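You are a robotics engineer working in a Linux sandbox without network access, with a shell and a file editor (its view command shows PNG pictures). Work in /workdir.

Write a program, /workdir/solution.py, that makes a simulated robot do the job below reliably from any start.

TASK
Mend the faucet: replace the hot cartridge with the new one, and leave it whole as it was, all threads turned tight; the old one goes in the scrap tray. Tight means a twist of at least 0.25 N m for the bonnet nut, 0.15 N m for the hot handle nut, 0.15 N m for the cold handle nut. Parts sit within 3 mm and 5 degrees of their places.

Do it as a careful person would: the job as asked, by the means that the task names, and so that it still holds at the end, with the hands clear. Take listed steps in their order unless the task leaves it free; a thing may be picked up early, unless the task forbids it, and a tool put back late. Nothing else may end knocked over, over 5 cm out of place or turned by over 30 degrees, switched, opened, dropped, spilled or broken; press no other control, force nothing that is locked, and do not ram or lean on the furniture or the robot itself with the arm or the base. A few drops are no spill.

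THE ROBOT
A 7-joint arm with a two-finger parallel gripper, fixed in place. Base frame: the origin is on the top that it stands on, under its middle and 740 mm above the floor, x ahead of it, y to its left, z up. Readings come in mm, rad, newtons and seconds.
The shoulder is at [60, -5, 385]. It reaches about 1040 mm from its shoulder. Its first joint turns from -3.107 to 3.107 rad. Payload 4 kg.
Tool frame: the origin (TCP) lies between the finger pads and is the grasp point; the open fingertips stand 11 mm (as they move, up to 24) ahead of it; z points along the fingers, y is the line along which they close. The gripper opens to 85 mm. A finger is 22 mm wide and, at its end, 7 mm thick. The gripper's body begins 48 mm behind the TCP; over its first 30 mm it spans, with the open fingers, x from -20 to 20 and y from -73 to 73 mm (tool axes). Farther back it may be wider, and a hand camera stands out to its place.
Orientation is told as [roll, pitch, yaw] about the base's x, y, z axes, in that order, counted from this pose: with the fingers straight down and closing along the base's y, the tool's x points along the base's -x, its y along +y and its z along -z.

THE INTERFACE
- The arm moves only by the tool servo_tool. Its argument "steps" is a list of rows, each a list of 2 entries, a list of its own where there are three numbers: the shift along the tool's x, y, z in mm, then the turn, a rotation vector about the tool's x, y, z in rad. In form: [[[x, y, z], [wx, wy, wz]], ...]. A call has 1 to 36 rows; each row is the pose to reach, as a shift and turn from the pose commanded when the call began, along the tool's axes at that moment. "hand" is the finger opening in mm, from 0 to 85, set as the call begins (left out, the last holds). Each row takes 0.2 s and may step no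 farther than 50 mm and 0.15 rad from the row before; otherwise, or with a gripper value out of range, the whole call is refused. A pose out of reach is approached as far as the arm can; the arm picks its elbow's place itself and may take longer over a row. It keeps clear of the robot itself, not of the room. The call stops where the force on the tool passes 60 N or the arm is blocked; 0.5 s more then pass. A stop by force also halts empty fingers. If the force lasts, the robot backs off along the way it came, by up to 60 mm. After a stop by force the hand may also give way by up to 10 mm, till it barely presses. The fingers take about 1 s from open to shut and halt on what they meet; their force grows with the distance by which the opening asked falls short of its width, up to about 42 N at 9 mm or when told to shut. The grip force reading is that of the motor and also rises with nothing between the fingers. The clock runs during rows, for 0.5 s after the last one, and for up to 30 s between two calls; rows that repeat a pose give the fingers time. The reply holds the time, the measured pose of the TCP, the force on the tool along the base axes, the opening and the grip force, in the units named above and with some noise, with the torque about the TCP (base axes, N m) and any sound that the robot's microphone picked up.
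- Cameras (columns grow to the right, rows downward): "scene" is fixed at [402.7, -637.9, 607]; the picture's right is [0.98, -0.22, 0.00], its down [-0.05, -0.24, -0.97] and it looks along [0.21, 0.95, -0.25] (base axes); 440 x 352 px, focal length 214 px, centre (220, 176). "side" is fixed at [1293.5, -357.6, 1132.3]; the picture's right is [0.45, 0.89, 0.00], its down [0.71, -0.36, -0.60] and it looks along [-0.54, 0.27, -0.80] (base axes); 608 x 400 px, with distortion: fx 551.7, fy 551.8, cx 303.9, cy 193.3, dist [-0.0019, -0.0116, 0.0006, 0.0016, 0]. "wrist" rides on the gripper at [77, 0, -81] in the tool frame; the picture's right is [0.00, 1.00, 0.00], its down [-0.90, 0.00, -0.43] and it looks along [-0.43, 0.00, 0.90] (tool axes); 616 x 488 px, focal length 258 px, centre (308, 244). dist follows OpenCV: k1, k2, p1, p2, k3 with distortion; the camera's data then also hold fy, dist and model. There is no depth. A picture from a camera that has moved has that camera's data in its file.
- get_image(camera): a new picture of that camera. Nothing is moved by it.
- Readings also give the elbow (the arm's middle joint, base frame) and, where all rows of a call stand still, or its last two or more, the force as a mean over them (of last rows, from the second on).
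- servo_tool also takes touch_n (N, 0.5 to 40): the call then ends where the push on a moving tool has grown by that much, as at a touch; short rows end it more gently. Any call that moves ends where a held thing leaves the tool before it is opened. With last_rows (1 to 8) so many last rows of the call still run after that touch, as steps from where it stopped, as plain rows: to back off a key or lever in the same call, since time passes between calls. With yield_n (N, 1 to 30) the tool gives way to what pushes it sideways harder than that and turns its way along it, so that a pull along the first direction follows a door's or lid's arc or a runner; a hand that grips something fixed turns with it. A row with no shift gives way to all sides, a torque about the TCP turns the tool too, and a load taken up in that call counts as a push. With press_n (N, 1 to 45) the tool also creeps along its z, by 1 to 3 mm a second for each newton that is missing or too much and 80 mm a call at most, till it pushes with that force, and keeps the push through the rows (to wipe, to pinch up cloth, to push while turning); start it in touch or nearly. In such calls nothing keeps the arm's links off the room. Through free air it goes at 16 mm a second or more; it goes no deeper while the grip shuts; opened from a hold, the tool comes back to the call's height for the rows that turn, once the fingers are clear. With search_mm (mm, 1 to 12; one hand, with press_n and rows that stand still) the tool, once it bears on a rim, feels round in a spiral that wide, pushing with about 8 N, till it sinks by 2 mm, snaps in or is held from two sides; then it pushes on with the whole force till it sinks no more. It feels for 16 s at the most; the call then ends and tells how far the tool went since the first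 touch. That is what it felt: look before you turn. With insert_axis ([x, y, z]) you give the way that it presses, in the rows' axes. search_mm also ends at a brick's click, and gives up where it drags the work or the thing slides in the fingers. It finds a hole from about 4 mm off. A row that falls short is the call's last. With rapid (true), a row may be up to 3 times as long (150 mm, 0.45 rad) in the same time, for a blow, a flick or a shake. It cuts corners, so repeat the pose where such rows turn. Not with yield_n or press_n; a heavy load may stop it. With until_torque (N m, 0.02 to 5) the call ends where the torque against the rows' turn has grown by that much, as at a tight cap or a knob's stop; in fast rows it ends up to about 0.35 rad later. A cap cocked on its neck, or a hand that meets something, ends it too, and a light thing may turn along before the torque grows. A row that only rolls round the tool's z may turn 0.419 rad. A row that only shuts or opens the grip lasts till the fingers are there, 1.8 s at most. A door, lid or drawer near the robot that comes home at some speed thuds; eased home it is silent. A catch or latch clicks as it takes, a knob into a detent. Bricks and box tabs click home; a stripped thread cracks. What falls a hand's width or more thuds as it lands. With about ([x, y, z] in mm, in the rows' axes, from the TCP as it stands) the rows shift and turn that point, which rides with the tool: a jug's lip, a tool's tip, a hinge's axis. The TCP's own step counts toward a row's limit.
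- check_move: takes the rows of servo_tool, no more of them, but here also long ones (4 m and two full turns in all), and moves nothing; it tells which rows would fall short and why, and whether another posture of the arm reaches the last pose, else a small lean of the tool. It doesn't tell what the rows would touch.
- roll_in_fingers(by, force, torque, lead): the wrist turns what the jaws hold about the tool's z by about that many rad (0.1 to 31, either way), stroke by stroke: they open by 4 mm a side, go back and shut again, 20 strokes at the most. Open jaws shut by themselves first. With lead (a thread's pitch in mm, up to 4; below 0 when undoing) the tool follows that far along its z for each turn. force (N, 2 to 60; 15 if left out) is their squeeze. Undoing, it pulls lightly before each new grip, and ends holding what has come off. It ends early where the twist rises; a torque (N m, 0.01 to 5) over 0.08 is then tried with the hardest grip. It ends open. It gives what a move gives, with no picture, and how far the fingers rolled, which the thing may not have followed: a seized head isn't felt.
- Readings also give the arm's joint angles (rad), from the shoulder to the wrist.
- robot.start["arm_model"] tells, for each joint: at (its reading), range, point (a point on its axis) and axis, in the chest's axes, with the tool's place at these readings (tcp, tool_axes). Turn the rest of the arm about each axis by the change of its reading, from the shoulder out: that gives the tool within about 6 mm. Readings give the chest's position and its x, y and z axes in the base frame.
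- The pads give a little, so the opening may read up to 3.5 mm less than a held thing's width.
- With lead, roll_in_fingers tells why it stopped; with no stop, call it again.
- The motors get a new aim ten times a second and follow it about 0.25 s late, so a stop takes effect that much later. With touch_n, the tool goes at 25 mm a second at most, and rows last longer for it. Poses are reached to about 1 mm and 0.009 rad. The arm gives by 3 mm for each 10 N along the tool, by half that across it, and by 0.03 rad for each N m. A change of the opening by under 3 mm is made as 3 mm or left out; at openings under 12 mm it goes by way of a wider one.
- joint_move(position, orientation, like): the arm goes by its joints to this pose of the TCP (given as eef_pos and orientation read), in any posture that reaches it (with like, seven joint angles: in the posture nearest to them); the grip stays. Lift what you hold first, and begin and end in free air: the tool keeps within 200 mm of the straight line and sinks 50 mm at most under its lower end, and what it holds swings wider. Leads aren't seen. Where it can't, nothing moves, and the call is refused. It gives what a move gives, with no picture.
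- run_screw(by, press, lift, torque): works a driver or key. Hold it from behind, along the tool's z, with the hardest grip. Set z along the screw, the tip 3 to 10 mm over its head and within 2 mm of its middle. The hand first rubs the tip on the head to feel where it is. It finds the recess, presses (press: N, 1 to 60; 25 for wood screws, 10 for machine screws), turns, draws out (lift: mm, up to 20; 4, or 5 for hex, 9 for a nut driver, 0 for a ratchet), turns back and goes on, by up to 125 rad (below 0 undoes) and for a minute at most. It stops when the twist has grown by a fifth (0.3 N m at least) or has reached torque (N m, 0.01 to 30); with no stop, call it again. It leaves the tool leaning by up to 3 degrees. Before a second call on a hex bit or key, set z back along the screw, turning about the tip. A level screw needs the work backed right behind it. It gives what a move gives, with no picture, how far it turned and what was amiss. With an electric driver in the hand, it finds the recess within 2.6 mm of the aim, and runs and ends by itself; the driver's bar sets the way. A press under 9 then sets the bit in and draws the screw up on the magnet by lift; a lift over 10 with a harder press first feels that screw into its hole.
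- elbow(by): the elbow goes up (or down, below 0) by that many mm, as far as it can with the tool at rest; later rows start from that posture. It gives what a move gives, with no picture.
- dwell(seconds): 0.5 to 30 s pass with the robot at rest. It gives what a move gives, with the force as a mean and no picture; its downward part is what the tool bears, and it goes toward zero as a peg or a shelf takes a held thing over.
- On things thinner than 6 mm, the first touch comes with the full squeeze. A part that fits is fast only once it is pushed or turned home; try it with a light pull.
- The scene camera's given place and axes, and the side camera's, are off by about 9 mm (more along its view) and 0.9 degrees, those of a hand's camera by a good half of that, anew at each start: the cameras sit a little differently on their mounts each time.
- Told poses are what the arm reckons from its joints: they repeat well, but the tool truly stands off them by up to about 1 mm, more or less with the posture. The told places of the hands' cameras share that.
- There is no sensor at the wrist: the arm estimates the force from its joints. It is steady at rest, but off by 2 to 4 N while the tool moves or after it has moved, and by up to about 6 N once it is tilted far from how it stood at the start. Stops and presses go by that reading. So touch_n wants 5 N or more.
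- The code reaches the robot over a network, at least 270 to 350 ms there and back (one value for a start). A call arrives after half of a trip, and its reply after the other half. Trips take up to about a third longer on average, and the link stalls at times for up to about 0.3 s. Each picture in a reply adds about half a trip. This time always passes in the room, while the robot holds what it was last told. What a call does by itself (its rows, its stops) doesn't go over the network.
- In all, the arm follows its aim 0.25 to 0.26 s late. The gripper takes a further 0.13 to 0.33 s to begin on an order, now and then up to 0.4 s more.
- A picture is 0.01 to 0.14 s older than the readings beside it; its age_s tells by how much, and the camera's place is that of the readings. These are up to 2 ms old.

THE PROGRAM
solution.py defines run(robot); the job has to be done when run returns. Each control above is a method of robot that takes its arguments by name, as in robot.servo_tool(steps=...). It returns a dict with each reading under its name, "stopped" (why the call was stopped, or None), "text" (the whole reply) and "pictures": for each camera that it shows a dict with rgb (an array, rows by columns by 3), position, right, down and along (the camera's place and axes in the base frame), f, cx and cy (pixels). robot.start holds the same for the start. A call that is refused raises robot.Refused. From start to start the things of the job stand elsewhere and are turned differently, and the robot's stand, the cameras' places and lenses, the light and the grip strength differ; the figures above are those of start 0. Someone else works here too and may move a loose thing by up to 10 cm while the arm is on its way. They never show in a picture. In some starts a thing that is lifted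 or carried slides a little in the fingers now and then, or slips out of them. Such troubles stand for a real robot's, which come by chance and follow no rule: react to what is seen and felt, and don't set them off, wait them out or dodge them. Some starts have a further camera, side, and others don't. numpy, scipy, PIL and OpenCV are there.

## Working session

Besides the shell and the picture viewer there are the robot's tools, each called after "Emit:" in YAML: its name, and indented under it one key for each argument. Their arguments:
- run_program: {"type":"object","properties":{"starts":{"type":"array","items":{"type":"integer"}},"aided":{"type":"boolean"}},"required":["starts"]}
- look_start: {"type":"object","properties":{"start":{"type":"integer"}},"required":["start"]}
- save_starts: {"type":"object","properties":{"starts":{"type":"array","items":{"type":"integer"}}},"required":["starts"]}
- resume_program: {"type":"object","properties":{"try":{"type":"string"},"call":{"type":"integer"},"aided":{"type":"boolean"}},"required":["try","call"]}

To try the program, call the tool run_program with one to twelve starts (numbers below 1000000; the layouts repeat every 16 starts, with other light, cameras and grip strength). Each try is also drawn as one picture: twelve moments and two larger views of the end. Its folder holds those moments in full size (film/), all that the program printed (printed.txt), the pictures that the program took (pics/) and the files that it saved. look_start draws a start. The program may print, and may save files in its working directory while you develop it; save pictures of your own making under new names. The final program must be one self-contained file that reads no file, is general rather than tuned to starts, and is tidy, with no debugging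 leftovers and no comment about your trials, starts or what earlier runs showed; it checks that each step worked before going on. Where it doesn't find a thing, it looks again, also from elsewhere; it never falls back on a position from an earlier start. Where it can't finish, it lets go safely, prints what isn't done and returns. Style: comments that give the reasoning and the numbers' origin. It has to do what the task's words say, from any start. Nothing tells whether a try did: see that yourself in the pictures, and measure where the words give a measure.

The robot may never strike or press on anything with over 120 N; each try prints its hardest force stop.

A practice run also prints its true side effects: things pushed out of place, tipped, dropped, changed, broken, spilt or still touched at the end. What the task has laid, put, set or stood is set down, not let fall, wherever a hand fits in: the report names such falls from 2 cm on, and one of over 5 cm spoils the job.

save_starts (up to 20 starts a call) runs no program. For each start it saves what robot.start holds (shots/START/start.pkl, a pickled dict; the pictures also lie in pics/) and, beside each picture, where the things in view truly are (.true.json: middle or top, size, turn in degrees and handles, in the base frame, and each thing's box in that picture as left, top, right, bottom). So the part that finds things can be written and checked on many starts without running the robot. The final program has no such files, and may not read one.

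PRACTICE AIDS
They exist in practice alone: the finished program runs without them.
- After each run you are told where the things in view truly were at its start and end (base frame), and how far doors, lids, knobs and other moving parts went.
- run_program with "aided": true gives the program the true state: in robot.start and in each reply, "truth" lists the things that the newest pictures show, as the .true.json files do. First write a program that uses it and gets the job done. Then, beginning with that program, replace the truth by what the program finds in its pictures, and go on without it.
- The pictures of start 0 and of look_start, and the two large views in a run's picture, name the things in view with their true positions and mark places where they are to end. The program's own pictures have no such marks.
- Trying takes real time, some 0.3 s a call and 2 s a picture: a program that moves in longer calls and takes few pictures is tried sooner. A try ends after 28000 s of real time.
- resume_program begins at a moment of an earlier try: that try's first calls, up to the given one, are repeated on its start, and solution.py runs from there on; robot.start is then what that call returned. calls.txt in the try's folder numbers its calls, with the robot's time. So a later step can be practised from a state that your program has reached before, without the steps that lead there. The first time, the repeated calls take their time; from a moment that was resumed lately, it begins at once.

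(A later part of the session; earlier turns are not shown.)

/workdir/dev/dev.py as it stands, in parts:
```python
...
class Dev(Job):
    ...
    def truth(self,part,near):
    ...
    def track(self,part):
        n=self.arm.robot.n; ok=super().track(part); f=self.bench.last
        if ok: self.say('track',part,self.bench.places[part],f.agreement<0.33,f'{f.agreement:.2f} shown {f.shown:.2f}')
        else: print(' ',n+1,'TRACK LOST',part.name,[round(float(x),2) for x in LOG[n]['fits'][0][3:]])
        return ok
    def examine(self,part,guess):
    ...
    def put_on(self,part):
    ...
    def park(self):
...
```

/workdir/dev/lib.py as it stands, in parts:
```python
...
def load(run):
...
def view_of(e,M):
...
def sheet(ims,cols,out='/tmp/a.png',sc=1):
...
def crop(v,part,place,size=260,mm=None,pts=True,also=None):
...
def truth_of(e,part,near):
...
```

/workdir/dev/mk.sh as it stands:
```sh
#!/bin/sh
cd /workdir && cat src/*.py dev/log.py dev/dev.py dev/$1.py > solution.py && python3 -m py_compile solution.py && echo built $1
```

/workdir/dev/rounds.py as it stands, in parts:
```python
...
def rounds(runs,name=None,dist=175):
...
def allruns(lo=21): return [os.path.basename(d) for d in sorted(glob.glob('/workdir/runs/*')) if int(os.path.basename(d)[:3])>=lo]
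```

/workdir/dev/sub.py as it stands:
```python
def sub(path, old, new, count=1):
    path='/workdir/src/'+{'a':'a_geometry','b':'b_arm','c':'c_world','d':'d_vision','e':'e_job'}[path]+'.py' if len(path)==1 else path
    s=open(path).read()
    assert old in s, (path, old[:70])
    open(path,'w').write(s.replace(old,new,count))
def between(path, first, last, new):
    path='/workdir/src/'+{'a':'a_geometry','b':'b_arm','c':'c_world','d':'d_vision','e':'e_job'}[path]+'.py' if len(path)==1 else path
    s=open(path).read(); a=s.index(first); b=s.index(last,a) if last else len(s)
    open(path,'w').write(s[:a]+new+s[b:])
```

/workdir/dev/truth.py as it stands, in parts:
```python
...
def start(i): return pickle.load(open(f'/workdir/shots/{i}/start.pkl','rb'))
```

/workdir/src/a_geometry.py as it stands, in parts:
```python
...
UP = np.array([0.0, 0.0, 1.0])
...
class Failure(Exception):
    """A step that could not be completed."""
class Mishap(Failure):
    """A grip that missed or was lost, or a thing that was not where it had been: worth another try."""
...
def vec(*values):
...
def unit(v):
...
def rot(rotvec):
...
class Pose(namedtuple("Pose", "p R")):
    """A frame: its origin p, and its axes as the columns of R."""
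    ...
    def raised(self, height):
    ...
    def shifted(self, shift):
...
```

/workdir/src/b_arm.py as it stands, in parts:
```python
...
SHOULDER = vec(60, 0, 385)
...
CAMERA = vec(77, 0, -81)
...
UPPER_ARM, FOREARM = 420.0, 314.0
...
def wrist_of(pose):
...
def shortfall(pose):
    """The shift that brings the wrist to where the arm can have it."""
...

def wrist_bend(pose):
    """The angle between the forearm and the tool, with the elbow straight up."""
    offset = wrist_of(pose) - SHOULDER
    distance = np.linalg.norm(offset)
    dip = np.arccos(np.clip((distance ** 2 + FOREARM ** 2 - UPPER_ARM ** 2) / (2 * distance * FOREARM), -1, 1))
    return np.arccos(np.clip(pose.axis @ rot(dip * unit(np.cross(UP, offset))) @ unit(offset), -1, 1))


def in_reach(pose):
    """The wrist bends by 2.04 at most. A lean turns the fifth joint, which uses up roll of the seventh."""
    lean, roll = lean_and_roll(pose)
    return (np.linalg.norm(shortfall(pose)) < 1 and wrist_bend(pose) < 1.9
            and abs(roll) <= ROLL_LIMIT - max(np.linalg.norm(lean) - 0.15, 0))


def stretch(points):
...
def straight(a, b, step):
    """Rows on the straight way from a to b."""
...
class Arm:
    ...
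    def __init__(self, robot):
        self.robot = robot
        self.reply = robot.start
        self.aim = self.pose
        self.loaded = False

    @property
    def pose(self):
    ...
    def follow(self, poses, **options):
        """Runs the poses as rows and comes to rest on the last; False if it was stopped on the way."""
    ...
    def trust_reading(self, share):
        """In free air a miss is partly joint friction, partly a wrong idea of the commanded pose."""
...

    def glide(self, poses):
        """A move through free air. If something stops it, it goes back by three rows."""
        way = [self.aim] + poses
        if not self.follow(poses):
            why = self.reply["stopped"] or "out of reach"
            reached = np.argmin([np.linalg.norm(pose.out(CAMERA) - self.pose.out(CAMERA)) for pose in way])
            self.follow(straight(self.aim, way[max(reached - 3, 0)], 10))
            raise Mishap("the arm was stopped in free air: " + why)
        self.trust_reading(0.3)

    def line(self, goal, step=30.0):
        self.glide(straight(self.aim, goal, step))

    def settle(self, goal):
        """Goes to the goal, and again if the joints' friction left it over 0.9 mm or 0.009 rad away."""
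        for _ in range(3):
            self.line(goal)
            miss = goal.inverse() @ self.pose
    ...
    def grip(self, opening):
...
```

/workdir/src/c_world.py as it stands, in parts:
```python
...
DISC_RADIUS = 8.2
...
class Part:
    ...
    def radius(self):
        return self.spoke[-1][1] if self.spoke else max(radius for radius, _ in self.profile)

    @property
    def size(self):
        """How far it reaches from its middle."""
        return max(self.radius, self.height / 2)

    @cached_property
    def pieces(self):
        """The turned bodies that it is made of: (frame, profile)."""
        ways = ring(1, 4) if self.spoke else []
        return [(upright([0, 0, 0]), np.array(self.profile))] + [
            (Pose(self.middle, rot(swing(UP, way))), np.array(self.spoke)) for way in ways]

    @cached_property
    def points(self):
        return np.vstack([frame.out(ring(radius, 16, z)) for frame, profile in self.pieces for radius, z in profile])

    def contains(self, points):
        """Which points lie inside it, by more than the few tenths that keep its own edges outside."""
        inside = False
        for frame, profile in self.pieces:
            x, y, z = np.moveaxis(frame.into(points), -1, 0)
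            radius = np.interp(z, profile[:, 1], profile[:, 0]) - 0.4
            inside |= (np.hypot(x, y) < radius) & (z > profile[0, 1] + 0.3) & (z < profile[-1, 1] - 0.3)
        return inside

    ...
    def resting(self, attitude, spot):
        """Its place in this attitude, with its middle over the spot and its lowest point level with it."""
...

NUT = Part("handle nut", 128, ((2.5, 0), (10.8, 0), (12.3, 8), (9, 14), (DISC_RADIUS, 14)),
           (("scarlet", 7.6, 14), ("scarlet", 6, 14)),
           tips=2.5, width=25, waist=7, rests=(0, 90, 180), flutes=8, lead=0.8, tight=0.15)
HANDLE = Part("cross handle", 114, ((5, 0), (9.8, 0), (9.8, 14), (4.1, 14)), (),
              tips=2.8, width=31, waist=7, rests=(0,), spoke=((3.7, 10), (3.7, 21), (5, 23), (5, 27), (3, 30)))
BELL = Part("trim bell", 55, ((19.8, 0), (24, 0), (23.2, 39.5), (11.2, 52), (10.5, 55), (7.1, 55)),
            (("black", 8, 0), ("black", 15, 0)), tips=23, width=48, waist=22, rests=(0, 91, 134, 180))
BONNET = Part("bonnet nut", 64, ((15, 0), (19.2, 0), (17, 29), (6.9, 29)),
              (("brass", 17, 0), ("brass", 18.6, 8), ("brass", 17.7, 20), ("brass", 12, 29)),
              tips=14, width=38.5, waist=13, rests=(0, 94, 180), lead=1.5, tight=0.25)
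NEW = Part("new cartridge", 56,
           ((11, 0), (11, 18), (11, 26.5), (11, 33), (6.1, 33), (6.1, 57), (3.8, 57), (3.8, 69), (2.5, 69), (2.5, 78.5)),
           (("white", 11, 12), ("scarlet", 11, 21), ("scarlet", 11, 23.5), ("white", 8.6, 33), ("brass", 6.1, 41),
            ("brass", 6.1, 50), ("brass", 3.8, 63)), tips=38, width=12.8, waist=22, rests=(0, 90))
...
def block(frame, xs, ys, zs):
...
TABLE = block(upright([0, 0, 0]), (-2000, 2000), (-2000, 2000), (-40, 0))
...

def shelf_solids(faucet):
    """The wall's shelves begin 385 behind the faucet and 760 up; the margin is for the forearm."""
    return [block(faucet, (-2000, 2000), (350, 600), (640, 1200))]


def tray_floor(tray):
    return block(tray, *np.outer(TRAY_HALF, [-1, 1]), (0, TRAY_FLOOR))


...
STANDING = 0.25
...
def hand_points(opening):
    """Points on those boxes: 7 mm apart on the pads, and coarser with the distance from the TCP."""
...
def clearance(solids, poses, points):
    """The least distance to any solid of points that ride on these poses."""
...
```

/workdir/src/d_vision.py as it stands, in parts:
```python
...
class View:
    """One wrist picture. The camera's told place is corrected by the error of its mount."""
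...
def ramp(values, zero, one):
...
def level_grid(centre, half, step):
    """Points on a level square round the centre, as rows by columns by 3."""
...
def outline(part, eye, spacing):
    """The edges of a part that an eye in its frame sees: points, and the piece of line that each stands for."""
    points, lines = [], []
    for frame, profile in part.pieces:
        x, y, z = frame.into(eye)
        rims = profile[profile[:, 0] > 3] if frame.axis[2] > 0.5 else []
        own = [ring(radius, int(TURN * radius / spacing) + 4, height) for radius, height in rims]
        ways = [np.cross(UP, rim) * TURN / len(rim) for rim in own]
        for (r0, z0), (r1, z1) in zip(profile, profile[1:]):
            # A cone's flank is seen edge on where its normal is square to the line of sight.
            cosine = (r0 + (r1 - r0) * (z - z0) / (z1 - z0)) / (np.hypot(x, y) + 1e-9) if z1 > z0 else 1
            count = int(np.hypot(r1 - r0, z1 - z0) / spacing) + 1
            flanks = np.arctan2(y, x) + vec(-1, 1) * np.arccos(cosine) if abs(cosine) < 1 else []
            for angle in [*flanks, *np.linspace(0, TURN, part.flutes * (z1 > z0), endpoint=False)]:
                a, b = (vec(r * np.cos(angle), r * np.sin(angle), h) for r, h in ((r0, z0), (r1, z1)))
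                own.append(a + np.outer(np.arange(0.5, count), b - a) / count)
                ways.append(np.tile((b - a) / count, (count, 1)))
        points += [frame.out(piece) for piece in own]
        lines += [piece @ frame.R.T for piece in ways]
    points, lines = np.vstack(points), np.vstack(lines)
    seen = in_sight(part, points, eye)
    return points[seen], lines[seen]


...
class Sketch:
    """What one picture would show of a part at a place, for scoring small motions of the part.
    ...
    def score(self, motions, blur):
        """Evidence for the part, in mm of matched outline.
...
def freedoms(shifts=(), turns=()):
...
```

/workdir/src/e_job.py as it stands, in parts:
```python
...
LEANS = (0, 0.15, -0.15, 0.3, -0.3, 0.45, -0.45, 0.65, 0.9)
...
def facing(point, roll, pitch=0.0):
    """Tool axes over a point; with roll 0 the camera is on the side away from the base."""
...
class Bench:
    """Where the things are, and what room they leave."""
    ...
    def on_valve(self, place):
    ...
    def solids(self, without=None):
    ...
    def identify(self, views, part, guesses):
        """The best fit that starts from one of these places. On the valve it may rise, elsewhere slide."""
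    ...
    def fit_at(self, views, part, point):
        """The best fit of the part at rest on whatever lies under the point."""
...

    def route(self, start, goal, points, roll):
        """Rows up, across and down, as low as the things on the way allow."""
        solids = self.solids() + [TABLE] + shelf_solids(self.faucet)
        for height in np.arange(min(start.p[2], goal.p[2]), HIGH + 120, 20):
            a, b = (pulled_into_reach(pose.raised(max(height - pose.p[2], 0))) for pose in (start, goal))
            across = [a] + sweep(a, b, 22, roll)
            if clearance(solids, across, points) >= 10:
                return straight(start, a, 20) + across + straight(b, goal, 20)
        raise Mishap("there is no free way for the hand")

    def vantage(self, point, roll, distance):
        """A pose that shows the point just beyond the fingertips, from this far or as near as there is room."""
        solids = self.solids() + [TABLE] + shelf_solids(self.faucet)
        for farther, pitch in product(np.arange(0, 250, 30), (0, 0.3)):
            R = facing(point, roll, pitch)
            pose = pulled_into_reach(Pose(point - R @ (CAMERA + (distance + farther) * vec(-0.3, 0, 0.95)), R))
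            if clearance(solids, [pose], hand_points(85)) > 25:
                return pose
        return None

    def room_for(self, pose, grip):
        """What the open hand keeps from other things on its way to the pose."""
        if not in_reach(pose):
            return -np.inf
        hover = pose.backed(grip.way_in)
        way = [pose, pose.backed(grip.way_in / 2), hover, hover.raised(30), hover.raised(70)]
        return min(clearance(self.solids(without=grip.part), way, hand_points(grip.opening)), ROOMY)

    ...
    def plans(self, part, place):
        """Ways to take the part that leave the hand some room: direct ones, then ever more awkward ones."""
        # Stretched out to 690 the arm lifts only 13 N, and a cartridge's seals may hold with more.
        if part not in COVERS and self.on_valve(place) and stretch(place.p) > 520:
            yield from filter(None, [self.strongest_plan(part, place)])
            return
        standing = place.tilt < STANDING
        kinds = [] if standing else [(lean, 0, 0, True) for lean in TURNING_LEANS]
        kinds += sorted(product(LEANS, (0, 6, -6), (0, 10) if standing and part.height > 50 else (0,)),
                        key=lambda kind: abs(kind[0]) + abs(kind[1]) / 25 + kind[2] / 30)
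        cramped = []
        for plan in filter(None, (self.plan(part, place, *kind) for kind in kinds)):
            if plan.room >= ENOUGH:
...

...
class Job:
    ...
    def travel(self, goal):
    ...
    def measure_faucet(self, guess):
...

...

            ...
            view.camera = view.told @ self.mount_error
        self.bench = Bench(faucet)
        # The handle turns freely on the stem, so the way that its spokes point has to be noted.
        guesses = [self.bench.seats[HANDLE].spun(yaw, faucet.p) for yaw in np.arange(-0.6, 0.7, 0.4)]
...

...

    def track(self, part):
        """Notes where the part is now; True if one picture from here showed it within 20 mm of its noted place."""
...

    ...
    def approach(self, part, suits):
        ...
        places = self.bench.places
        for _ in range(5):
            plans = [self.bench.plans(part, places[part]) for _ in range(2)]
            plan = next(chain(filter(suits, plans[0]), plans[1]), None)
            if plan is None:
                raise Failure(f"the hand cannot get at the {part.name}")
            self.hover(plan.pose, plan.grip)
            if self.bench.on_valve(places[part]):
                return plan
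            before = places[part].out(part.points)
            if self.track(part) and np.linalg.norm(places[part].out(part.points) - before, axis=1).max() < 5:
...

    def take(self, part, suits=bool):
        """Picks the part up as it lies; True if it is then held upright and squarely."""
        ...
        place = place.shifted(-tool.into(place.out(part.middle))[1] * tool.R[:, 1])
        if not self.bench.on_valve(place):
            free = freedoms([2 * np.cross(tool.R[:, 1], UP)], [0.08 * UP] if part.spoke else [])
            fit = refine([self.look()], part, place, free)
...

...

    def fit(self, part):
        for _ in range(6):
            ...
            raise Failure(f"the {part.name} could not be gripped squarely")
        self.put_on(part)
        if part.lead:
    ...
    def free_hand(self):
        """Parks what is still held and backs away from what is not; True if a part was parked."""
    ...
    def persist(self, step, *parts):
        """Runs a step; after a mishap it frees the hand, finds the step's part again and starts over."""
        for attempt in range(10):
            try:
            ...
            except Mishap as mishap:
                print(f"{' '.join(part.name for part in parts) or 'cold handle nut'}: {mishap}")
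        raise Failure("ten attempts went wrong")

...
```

View /tmp/a.png

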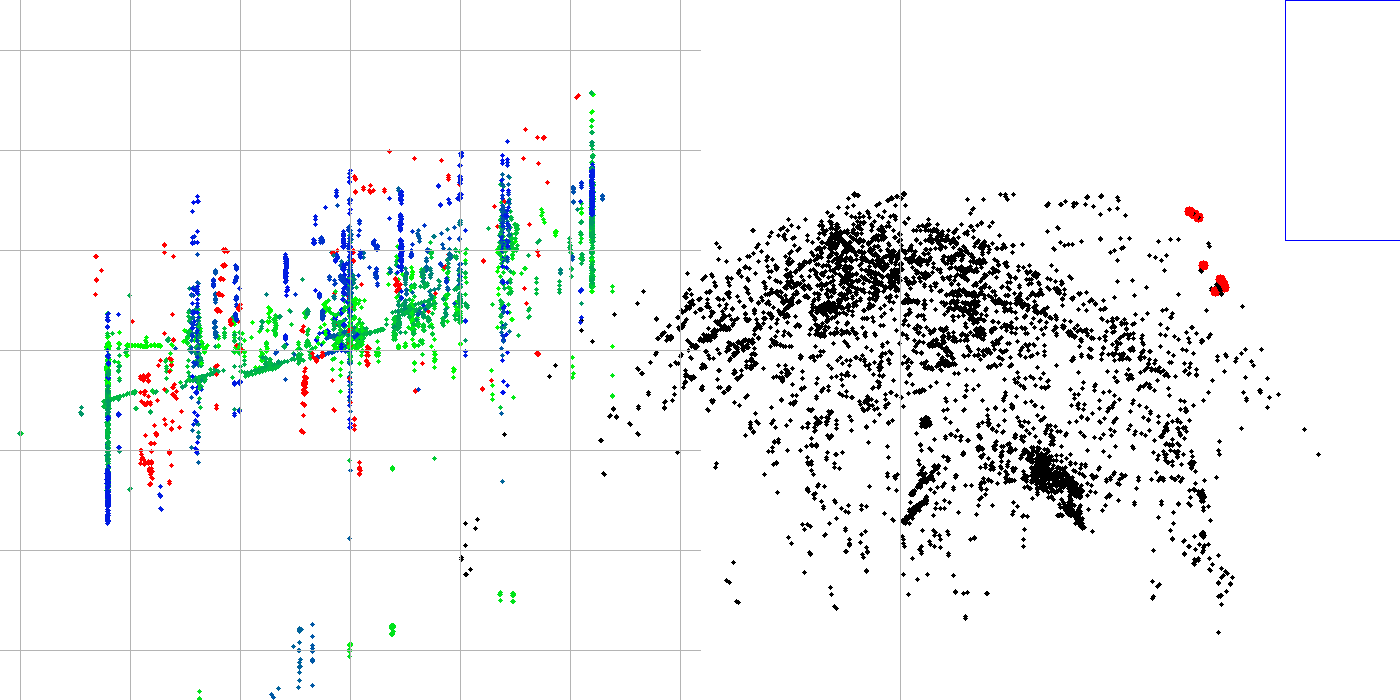

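```bash
cd /workdir && cat > /tmp/p.py <<'E'
exec(open('/workdir/dev/sub.py').read())
between('b','def wrist_bend(pose):','def in_reach(','''def elbow_of(pose):
    """Where the elbow is when it is not swung aside."""
    offset = wrist_of(pose) - SHOULDER
    distance = np.linalg.norm(offset)
    rise = np.arccos(np.clip((distance ** 2 + UPPER_ARM ** 2 - FOREARM ** 2) / (2 * distance * UPPER_ARM), -1, 1))
    return SHOULDER + UPPER_ARM * rot(rise * unit(np.cross(offset, UP))) @ unit(offset)


''')
sub('b','''    return (np.linalg.norm(shortfall(pose)) < 1 and wrist_bend(pose) < 1.9
''','''    return (np.linalg.norm(shortfall(pose)) < 1 and pose.axis @ unit(wrist_of(pose) - elbow_of(pose)) > np.cos(1.9)
''')
sub('b','''        self.loaded = False
''','''        self.loaded = False
        self.shelf = None
''')
between('b','    def glide(self','    def line(self','''    def glide(self, poses):
        """A move through free air. If something stops it, it goes back by three rows."""
        way = [self.aim] + poses
        # The elbow swings aside by itself as the wrist rolls, so near the shelf it is watched every few rows.
        watched = self.shelf is not None and self.shelf.distance(SHOULDER) < UPPER_ARM + 60
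        count = 5 if watched else len(poses)
        for first in range(0, len(poses), count):
            if watched and self.shelf.distance(self.reply["elbow"]) < min(self.shelf.distance(elbow_of(self.aim)) - 20, 180):
                self.reply = self.robot.elbow(by=300)
            if not self.follow(poses[first:first + count]):
                why = self.reply["stopped"] or "out of reach"
                reached = np.argmin([np.linalg.norm(pose.out(CAMERA) - self.pose.out(CAMERA)) for pose in way])
                self.follow(straight(self.aim, way[max(reached - 3, 0)], 10))
                raise Mishap("the arm was stopped in free air: " + why)
        self.trust_reading(0.3)

''')
between('c','def shelf_solids(','def tray_floor(','''def wall_shelf(faucet):
    return block(faucet, (-2000, 2000), (385, 600), (760, 1200))


''')
sub('e','''    def route(self''','''    def keeps_off_shelf(self, pose):
        """The arm's links reach up to 95 mm from the line between its joints."""
        return wall_shelf(self.faucet).distance(np.linspace(elbow_of(pose), wrist_of(pose), 4)).min() > 110

    def route(self''')
sub('e','solids = self.solids() + [TABLE] + shelf_solids(self.faucet)','solids = self.solids() + [TABLE]',2)
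sub('e','if clearance(solids, across, points) >= 10:','if clearance(solids, across, points) >= 10 and all(map(self.keeps_off_shelf, across[1:])):')
sub('e','''            if clearance(solids, [pose], hand_points(85)) > 25:
                return pose
        return None
''','''            if clearance(solids, [pose], hand_points(85)) > 25:
                return pose if self.keeps_off_shelf(pose.raised(40)) else None
        return None
''')
sub('e','        if not in_reach(pose):\n','        if not in_reach(pose) or not self.keeps_off_shelf(pose.raised(100)):\n')
sub('e','        self.bench = Bench(faucet)\n','        self.bench, self.arm.shelf = Bench(faucet), wall_shelf(faucet)\n')
sub('e','''        kinds += sorted(product(LEANS, (0, 6, -6), (0, 10) if standing and part.height > 50 else (0,)),
                        key=lambda kind: abs(kind[0]) + abs(kind[1]) / 25 + kind[2] / 30)
''','''        asides, highers = (0,) if part.spoke else (0, 6, -6), (0, 10) if standing and part.height > 50 else (0,)
        kinds += sorted(product(LEANS, asides, highers), key=lambda kind: abs(kind[0]) + abs(kind[1]) / 25 + kind[2] / 30)
''')
sub('c','((2.5, 0), (10.8, 0), (12.3, 8), (9, 14), (DISC_RADIUS, 14))','((3.1, 0), (11.8, 0), (12.1, 11.3), (9, 14), (DISC_RADIUS, 14))')
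sub('c','flutes=8','flutes=16')
sub('d','part.flutes * (z1 > z0)','part.flutes * (z1 > z0 + 5)')
E
python3 /tmp/p.py; cat > /tmp/f.py <<'E'
exec(open('/workdir/dev/rounds.py').read())
View.steel=cached_property(lambda v: ramp(v.warmth,0.8,0.55)); View.steel.__set_name__(View,'steel')
D=[r for r in rounds(allruns(),'handle nut')]
true=[r for r in D if r[6] and np.linalg.norm(r[6]['centre']-r[5])<15 and r[1] not in(405,429,453)]
false=[r for r in D if r[6] and np.linalg.norm(r[6]['centre']-r[5])>50][:9]
F,M,E=load('028_start4')
def test(P,show=False):
    out=[]; ims=[]
    for run,n,_,b,vs,pt,t in true+false:
        f=b.fit_at(vs,P,pt); 
        if f.place is None: out.append('-'); continue
        out.append(f"{t['tilt']}/{round(np.degrees(f.place.tilt))}:{f.score:.0f},{f.agreement:.2f},{np.linalg.norm(f.place.out(P.middle)-t['centre']):.0f}")
    print('  ',' '.join(out[:len(true)])); print('   F',' '.join(out[len(true):]))
    out=[]
    for e in E:
        if e['n'] in (360,384,387,408,432,456,480):
            t=truth_of(e,NUT,vec(560,-400,7)); v=view_of(e,M); place=P.resting(rot([0,np.pi,0]),np.array(t['centre'])*[1,1,0]+[0.8,1.5,0])
            shifts = level_grid(np.zeros(3), 20, 2.0).reshape(-1, 3)
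            best = shifts[Sketch(v, P, place).score(freedoms(shifts), 1).argmax()]
            fs=[true[0][3].identify([v],P,[g]) for g in (place,place.shifted(best))]
            out.append('|'.join(f"{f.score:.0f},{f.agreement:.2f},{np.linalg.norm(f.place.p-place.p):.0f}" for f in fs))
    print('   T',' '.join(out))
red=(("scarlet", 7.6, 14), ("scarlet", 6, 14)); st=(("steel",7.5,0),)
test(NUT); test(replace(NUT,paints=red+st))
E
python3 /tmp/f.py
```

```text
   90/90:160,0.44,2 0/0:362,0.50,0 0/0:222,0.47,1 180/180:125,0.38,2 180/180:133,0.40,2 180/180:185,0.49,2 90/90:210,0.46,3 90/90:204,0.45,2
   F 90/180:-27,0.06,139 90/180:-16,0.05,322 90/180:-7,0.13,173 90/0:47,0.22,219 90/180:9,0.17,203 90/90:14,0.21,158 90/180:-52,0.05,247 90/90:-20,0.12,400 90/90:1,0.16,181
   T 79,0.48,1|78,0.48,1 87,0.51,1|86,0.51,1 79,0.47,1|78,0.46,1 75,0.46,1|71,0.44,1 42,0.32,7|41,0.32,7 34,0.29,7|34,0.29,7 17,0.22,3|17,0.22,3
   90/90:161,0.44,2 0/0:362,0.50,0 0/0:222,0.47,1 180/180:161,0.38,2 180/180:169,0.40,2 180/180:213,0.49,2 90/90:208,0.46,3 90/90:207,0.45,2
   F 90/90:-48,0.10,140 90/180:19,0.05,322 90/90:-13,0.19,178 90/0:47,0.22,219 90/180:-14,0.17,203 90/90:8,0.27,186 90/180:-73,0.05,247 90/90:-6,0.10,399 90/90:-12,0.16,181
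   T 95,0.48,1|94,0.48,1 103,0.51,1|102,0.51,1 95,0.47,1|95,0.47,1 86,0.45,1|87,0.46,1 67,0.40,2|68,0.40,2 32,0.28,7|33,0.29,7 14,0.21,7|14,0.21,7
```

```bash
cd /workdir && cat > /tmp/f.py <<'E'
exec(open('/workdir/dev/lib.py').read())
F,M,E=load('028_start4'); ims=[]
for pts in (False,True):
  for n in (408,432,456,480):
    e=[e for e in E if e['n']==n][0]; v=view_of(e,M); t=truth_of(e,NUT,vec(560,-400,7)); c=np.array(t['centre'])
    pl=NUT.resting(rot([0,np.pi,0]),c*[1,1,0]+[0.8,1.5,0])
    ims.append(crop(v,NUT,pl,size=330,mm=70,pts=pts))
sheet(ims,4)
E
rm -f /tmp/a.png; python3 /tmp/f.py
```

```text
(no output)
```

View /tmp/a.png

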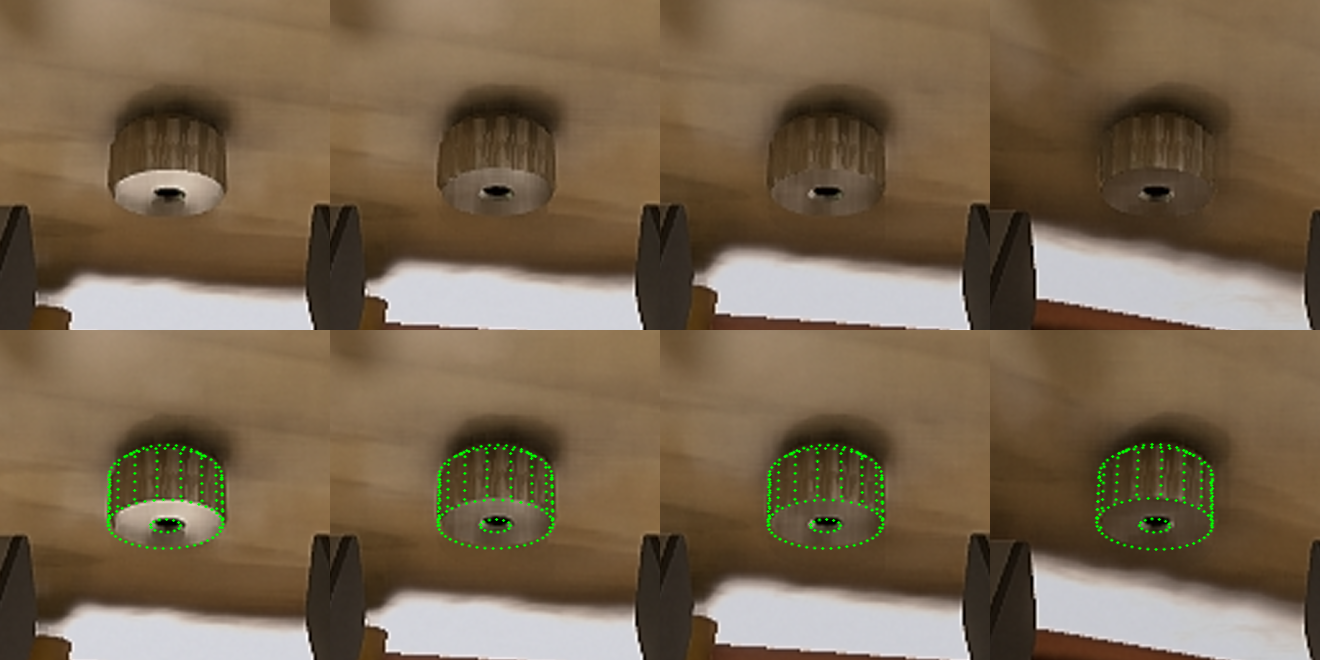

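```bash
cd /workdir && cat > /tmp/p.py <<'E'
exec(open('/workdir/dev/sub.py').read())
sub('c','(("scarlet", 7.6, 14), ("scarlet", 6, 14)),','(("scarlet", 7.6, 14), ("scarlet", 6, 14), ("grey", 7.5, 0)),')
sub('d','''    @cached_property
    def white(self):
        return ramp(self.warmth, 0.8, 0.55) * ramp(self.light, 0.65, 0.95)

    @cached_property
    def black(self):
        return ramp(self.warmth, 0.8, 0.55) * ramp(self.light, 0.95, 0.65)
''','''    @cached_property
    def grey(self):
        return ramp(self.warmth, 0.8, 0.55)

    @cached_property
    def white(self):
        return self.grey * ramp(self.light, 0.65, 0.95)

    @cached_property
    def black(self):
        return self.grey * ramp(self.light, 0.95, 0.65)
''')
sub('e','''    def track(self, part):''','''    def relocate(self, part):
        place = self.bench.places[part]
        if not self.examine(part, place):
            self.search(part, place.out(part.middle))

    def track(self, part):''')
sub('e','''        for _ in range(5):
            plans = [''','''        for _ in range(5):
            # A fallen part is taken at a lean, from where the camera sees it too flatly to place it.
            if places[part].tilt > STANDING:
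                self.relocate(part)
            plans = [''')
sub('e','''            if self.bench.on_valve(places[part]):
                return plan
''','''            if self.bench.on_valve(places[part]) or places[part].tilt > STANDING:
                return plan
''')
sub('e','''        if not self.bench.on_valve(place):
            free = freedoms([2 * np''','''        if not self.bench.on_valve(place) and place.tilt < STANDING:
            free = freedoms([2 * np''')
between('e','    def fit(self, part):','        self.put_on(part)','''    def take_squarely(self, part):
        """A part that has fallen or stands in a corner is first set up on a free spot."""
        for _ in range(6):
            if self.take(part):
                return
            self.park()
            # What has been turned may tip or roll when it is let go.
            self.relocate(part)
        raise Mishap("it could not be gripped squarely")

    def fit(self, part):
        self.take_squarely(part)
''')
sub('e','for attempt in range(10):','for attempt in range(12):')
sub('e','"ten attempts went wrong"','"twelve attempts went wrong"')
E
python3 /tmp/p.py; cat > dev/t8.py <<'E'
class Exerciser(Dev):
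    """drops parts on purpose and stands them up again"""
    def __init__(self,robot):
        super().__init__(robot)
        self.rng=np.random.default_rng(int(abs(robot.start['eef_pos'][0])*10)+SEED)
    def cycle(self,part):
        if part not in self.bench.places: return
        self.todrop=True; t0=self.arm.reply['time']; n0=self.arm.robot.n
        try: self.persist(self.exercise,part)
        except Failure as f:
            print(' ',self.arm.robot.n,'FAILED',part.name,f); self.free_hand(); self.bench.places.pop(part,None)
        print('   cycle',n0,part.name,round(self.arm.reply['time']-t0),'s')
    def exercise(self,part):
        self.take_squarely(part)
        if self.todrop:
            self.todrop=False
            for _ in range(200):
                spot=self.bench.faucet.out([self.rng.uniform(-200,330),self.rng.uniform(*YS),self.rng.uniform(*HIGHS)])
                pose=Pose(spot,facing(spot,self.rng.uniform(-1,1),self.rng.uniform(*LEAN)))
                if in_reach(pose) and 330<stretch(spot)<640 and clearance(self.bench.solids()+[TABLE],[pose],np.vstack([self.grip.body,hand_points(80)]))>15: break
            self.travel(pose)
            self.arm.loaded=False; self.arm.grip(self.arm.opening+15); self.arm.line(self.arm.aim.raised(30)); self.arm.grip(0); self.arm.loaded=True
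            raise Mishap('test drop')
        t=self.truth(part,self.arm.aim.p)
        if t and t['tilt']>5: print('   WRONG WAY UP',t['tilt'])
        self.park(); self.track(part)
    def persist(self,step,*parts):
        if step==self.cycle: return step(*parts)
        return super().persist(step,*parts)
    def search(self,part,near):
        self.budget=4; super().search(part,near)
    def find_in(self,views,part,tried):
        if super().find_in(views,part,tried): return True
        self.budget=getattr(self,'budget',9)-1
        if self.budget<=0: raise Failure('search budget '+str(self.truth(part,self.arm.aim.p)))
        return False
    def steps(self):
        return super().steps()[:4]+[('x',self.cycle,PARTS_[k]) for k in ORDER]
PARTS_=dict(n=NUT,h=HANDLE,b=BELL,o=BONNET,c=NEW)
SEED=0; ORDER='nocbhnocbn'; LEAN=(0.2,0.9); HIGHS=(70,140); YS=(-30,130)
Job=Exerciser
E
sed -i "s/if ok: self.say('track'/if ok: self.say('track'/" dev/dev.py; sh dev/mk.sh t8
```

```text
built t8
```

Emit:
run_program:
  starts: [2,12]
  aided: true

```text
start 2: the program ran to its end; ended at 5598 s after 2258 calls; force stops 0; side effects: none; picture: runs/029_start2/film.png
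truly, at the start (base frame, mm): new cartridge middle [679.0, -39.0, 40.0], turned -18.0 degrees; trim bell middle [399.0, 40.0, 83.0], turned 0.0 degrees; cross handle middle [399.0, 40.0, 121.0], turned 0.0 degrees; trim bell middle [601.0, 40.0, 83.0], turned 0.0 degrees; cross handle middle [601.0, 40.0, 121.0], turned 0.0 degrees; hot handle nut middle [399.0, 40.0, 135.0], turned 0.0 degrees; cold handle nut middle [601.0, 40.0, 135.0], turned 0.0 degrees; scrap tray inside top [820.0, 87.0, 4.0], turned -32.0 degrees
truly, at the end (base frame, mm): new cartridge middle [379.0, 114.0, 11.0], turned 126.0 degrees; trim bell middle [224.0, 263.0, 24.0], turned 125.0 degrees; cross handle middle [664.0, 115.0, 7.0], turned 135.0 degrees; trim bell middle [601.0, 40.0, 83.0], turned 0.0 degrees; cross handle middle [601.0, 40.0, 121.0], turned 0.0 degrees; bonnet nut middle [690.0, 143.0, 20.0], turned -1.0 degrees; hot handle nut middle [453.0, 88.0, 7.0], turned -33.0 degrees; cold handle nut middle [601.0, 40.0, 135.0], turned 0.0 degrees; hot cartridge middle [399.0, 40.0, 96.0], turned 0.0 degrees; scrap tray inside top [820.0, 87.0, 4.0], turned -32.0 degrees; leaflet middle [315.0, 380.0, 133.0], turned 0.0 degrees
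.0, -1.0, 1.0] t 18 vs 17 0.47 286
  1930 examine bonnet nut off [-1.0, -1.0, 1.0] t 18 vs 17 0.49 298
  1937 park bonnet nut 17 -> 0
  1949 examine bonnet nut off [-0.0, -1.0, 2.0] t 18 vs 17 0.47 285
  1955 examine bonnet nut off [-0.0, -1.0, 1.0] t 18 vs 17 0.46 275
  1961 park bonnet nut 17 -> 0
  1973 examine bonnet nut off [-0.0, -1.0, 1.0] t 18 vs 16 0.48 295
  1979 examine bonnet nut off [-0.0, -1.0, 1.0] t 18 vs 16 0.47 283
  1986 park bonnet nut 16 -> 0
  1998 examine bonnet nut off [-1.0, -1.0, 1.0] t 18 vs 15 0.43 256
  2004 examine bonnet nut off [-1.0, -1.0, 1.0] t 18 vs 16 0.46 269
  2010 park bonnet nut 16 -> 0
  2021 examine bonnet nut off [-0.0, -1.0, 1.0] t 18 vs 16 0.44 261
bonnet nut: it could not be gripped squarely
  2036 examine bonnet nut off [-0.0, -1.0, 1.0] t 18 vs 17 0.46 273
  2042 examine bonnet nut off [-0.0, -1.0, 1.0] t 18 vs 16 0.46 274
  2048 park bonnet nut 16 -> 0
  2060 examine bonnet nut off [-1.0, -1.0, 1.0] t 18 vs 16 0.44 263
  2066 examine bonnet nut off [-0.0, -1.0, 1.0] t 18 vs 16 0.46 273
  2072 park bonnet nut 16 -> 0
  2084 examine bonnet nut off [-1.0, -1.0, 1.0] t 18 vs 17 0.47 285
  2090 examine bonnet nut off [-1.0, -0.0, 1.0] t 18 vs 17 0.48 293
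  2097 park bonnet nut 17 -> 0
  2109 examine bonnet nut off [-1.0, -1.0, 1.0] t 18 vs 17 0.45 266
  2115 examine bonnet nut off [-1.0, -1.0, 1.0] t 18 vs 16 0.46 274
  2121 park bonnet nut 16 -> 0
  2133 examine bonnet nut off [-1.0, -0.0, 1.0] t 18 vs 17 0.48 293
  2139 examine bonnet nut off [-1.0, -0.0, 2.0] t 18 vs 17 0.48 296
  2146 park bonnet nut 17 -> 0
  2157 examine bonnet nut off [-0.0, -0.0, 1.0] t 18 vs 16 0.45 278
  2163 examine bonnet nut off [-0.0, -1.0, 1.0] t 18 vs 16 0.48 292
  2170 park bonnet nut 16 -> 0
  2181 examine bonnet nut off [-0.0, -1.0, 1.0] t 18 vs 17 0.44 266
bonnet nut: it could not be gripped squarely
  2181 FAILED bonnet nut twelve attempts went wrong
   cycle 437 bonnet nut 4312 s
new cartridge: test drop
  2210 examine new cartridge off [1.0, 1.0, -0.0] t 90 vs 90 0.50 431
  2216 examine new cartridge off [1.0, 1.0, -0.0] t 90 vs 90 0.49 421
  2216 FAILED new cartridge the hand cannot get at the new cartridge
   cycle 2183 new cartridge 91 s
trim bell: test drop
  2248 examine trim bell off [15.0, -9.0, 0.0] t 90 vs 91 0.31 127
  2254 examine trim bell off [-0.0, -1.0, 0.0] t 90 vs 91 0.43 252
  2254 FAILED trim bell the hand cannot get at the trim bell
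   cycle 2218 trim bell 110 s
The faucet is mended.
calls 2258 cpu 514

start 12: the program ran to its end; ended at 732 s after 282 calls; force stops 0; side effects: none; picture: runs/029_start12/film.png
truly, at the start (base frame, mm): new cartridge middle [807.0, 15.0, 40.0], turned -129.0 degrees; trim bell middle [449.0, 40.0, 83.0], turned 0.0 degrees; cross handle middle [449.0, 40.0, 121.0], turned 0.0 degrees; trim bell middle [651.0, 40.0, 83.0], turned 0.0 degrees; cross handle middle [651.0, 40.0, 121.0], turned 0.0 degrees; hot handle nut middle [449.0, 40.0, 135.0], turned 0.0 degrees; cold handle nut middle [651.0, 40.0, 135.0], turned 0.0 degrees; scrap tray inside top [872.0, 134.0, 4.0], turned -25.0 degrees
truly, at the end (base frame, mm): new cartridge middle [807.0, 15.0, 40.0], turned -129.0 degrees; trim bell middle [574.0, 157.0, 28.0], turned 15.0 degrees; cross handle middle [464.0, 157.0, 7.0], turned -106.0 degrees; trim bell middle [651.0, 40.0, 83.0], turned 0.0 degrees; cross handle middle [651.0, 40.0, 121.0], turned 0.0 degrees; bonnet nut middle [381.0, 142.0, 15.0], turned 165.0 degrees; hot handle nut middle [304.0, 127.0, 7.0], turned 155.0 degrees; cold handle nut middle [651.0, 40.0, 135.0], turned 0.0 degrees; hot cartridge middle [449.0, 41.0, 96.0], turned 0.0 degrees; scrap tray inside top [872.0, 134.0, 4.0], turned -25.0 degrees; leaflet middle [472.0, 316.0, 133.0], turned 5.0 degrees
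handle nut: test drop
  191 examine handle nut off [-0.0, -1.0, 0.0] t 0 vs 0 0.49 338
   cycle 161 handle nut 116 s
bonnet nut: test drop
  233 examine bonnet nut off [-1.0, -1.0, 0.0] t 180 vs 180 0.65 320
  239 examine bonnet nut off [-1.0, -1.0, 0.0] t 180 vs 180 0.63 310
  246 park bonnet nut 180 -> 180
  261 examine bonnet nut off [-0.0, 0.0, 0.0] t 180 vs 180 0.63 461
  267 examine bonnet nut off [-0.0, 0.0, 0.0] t 180 vs 180 0.63 461
  273 park bonnet nut 180 -> 90
  273 FAILED bonnet nut there is no room on the table for the bonnet nut
  274 park bonnet nut 180 -> 90
Stopped: there is no room on the table for the bonnet nut. Not done: x, x, x, x, x, x, x, x, x.
  275 park bonnet nut 180 -> 90
calls 282 cpu 87
```

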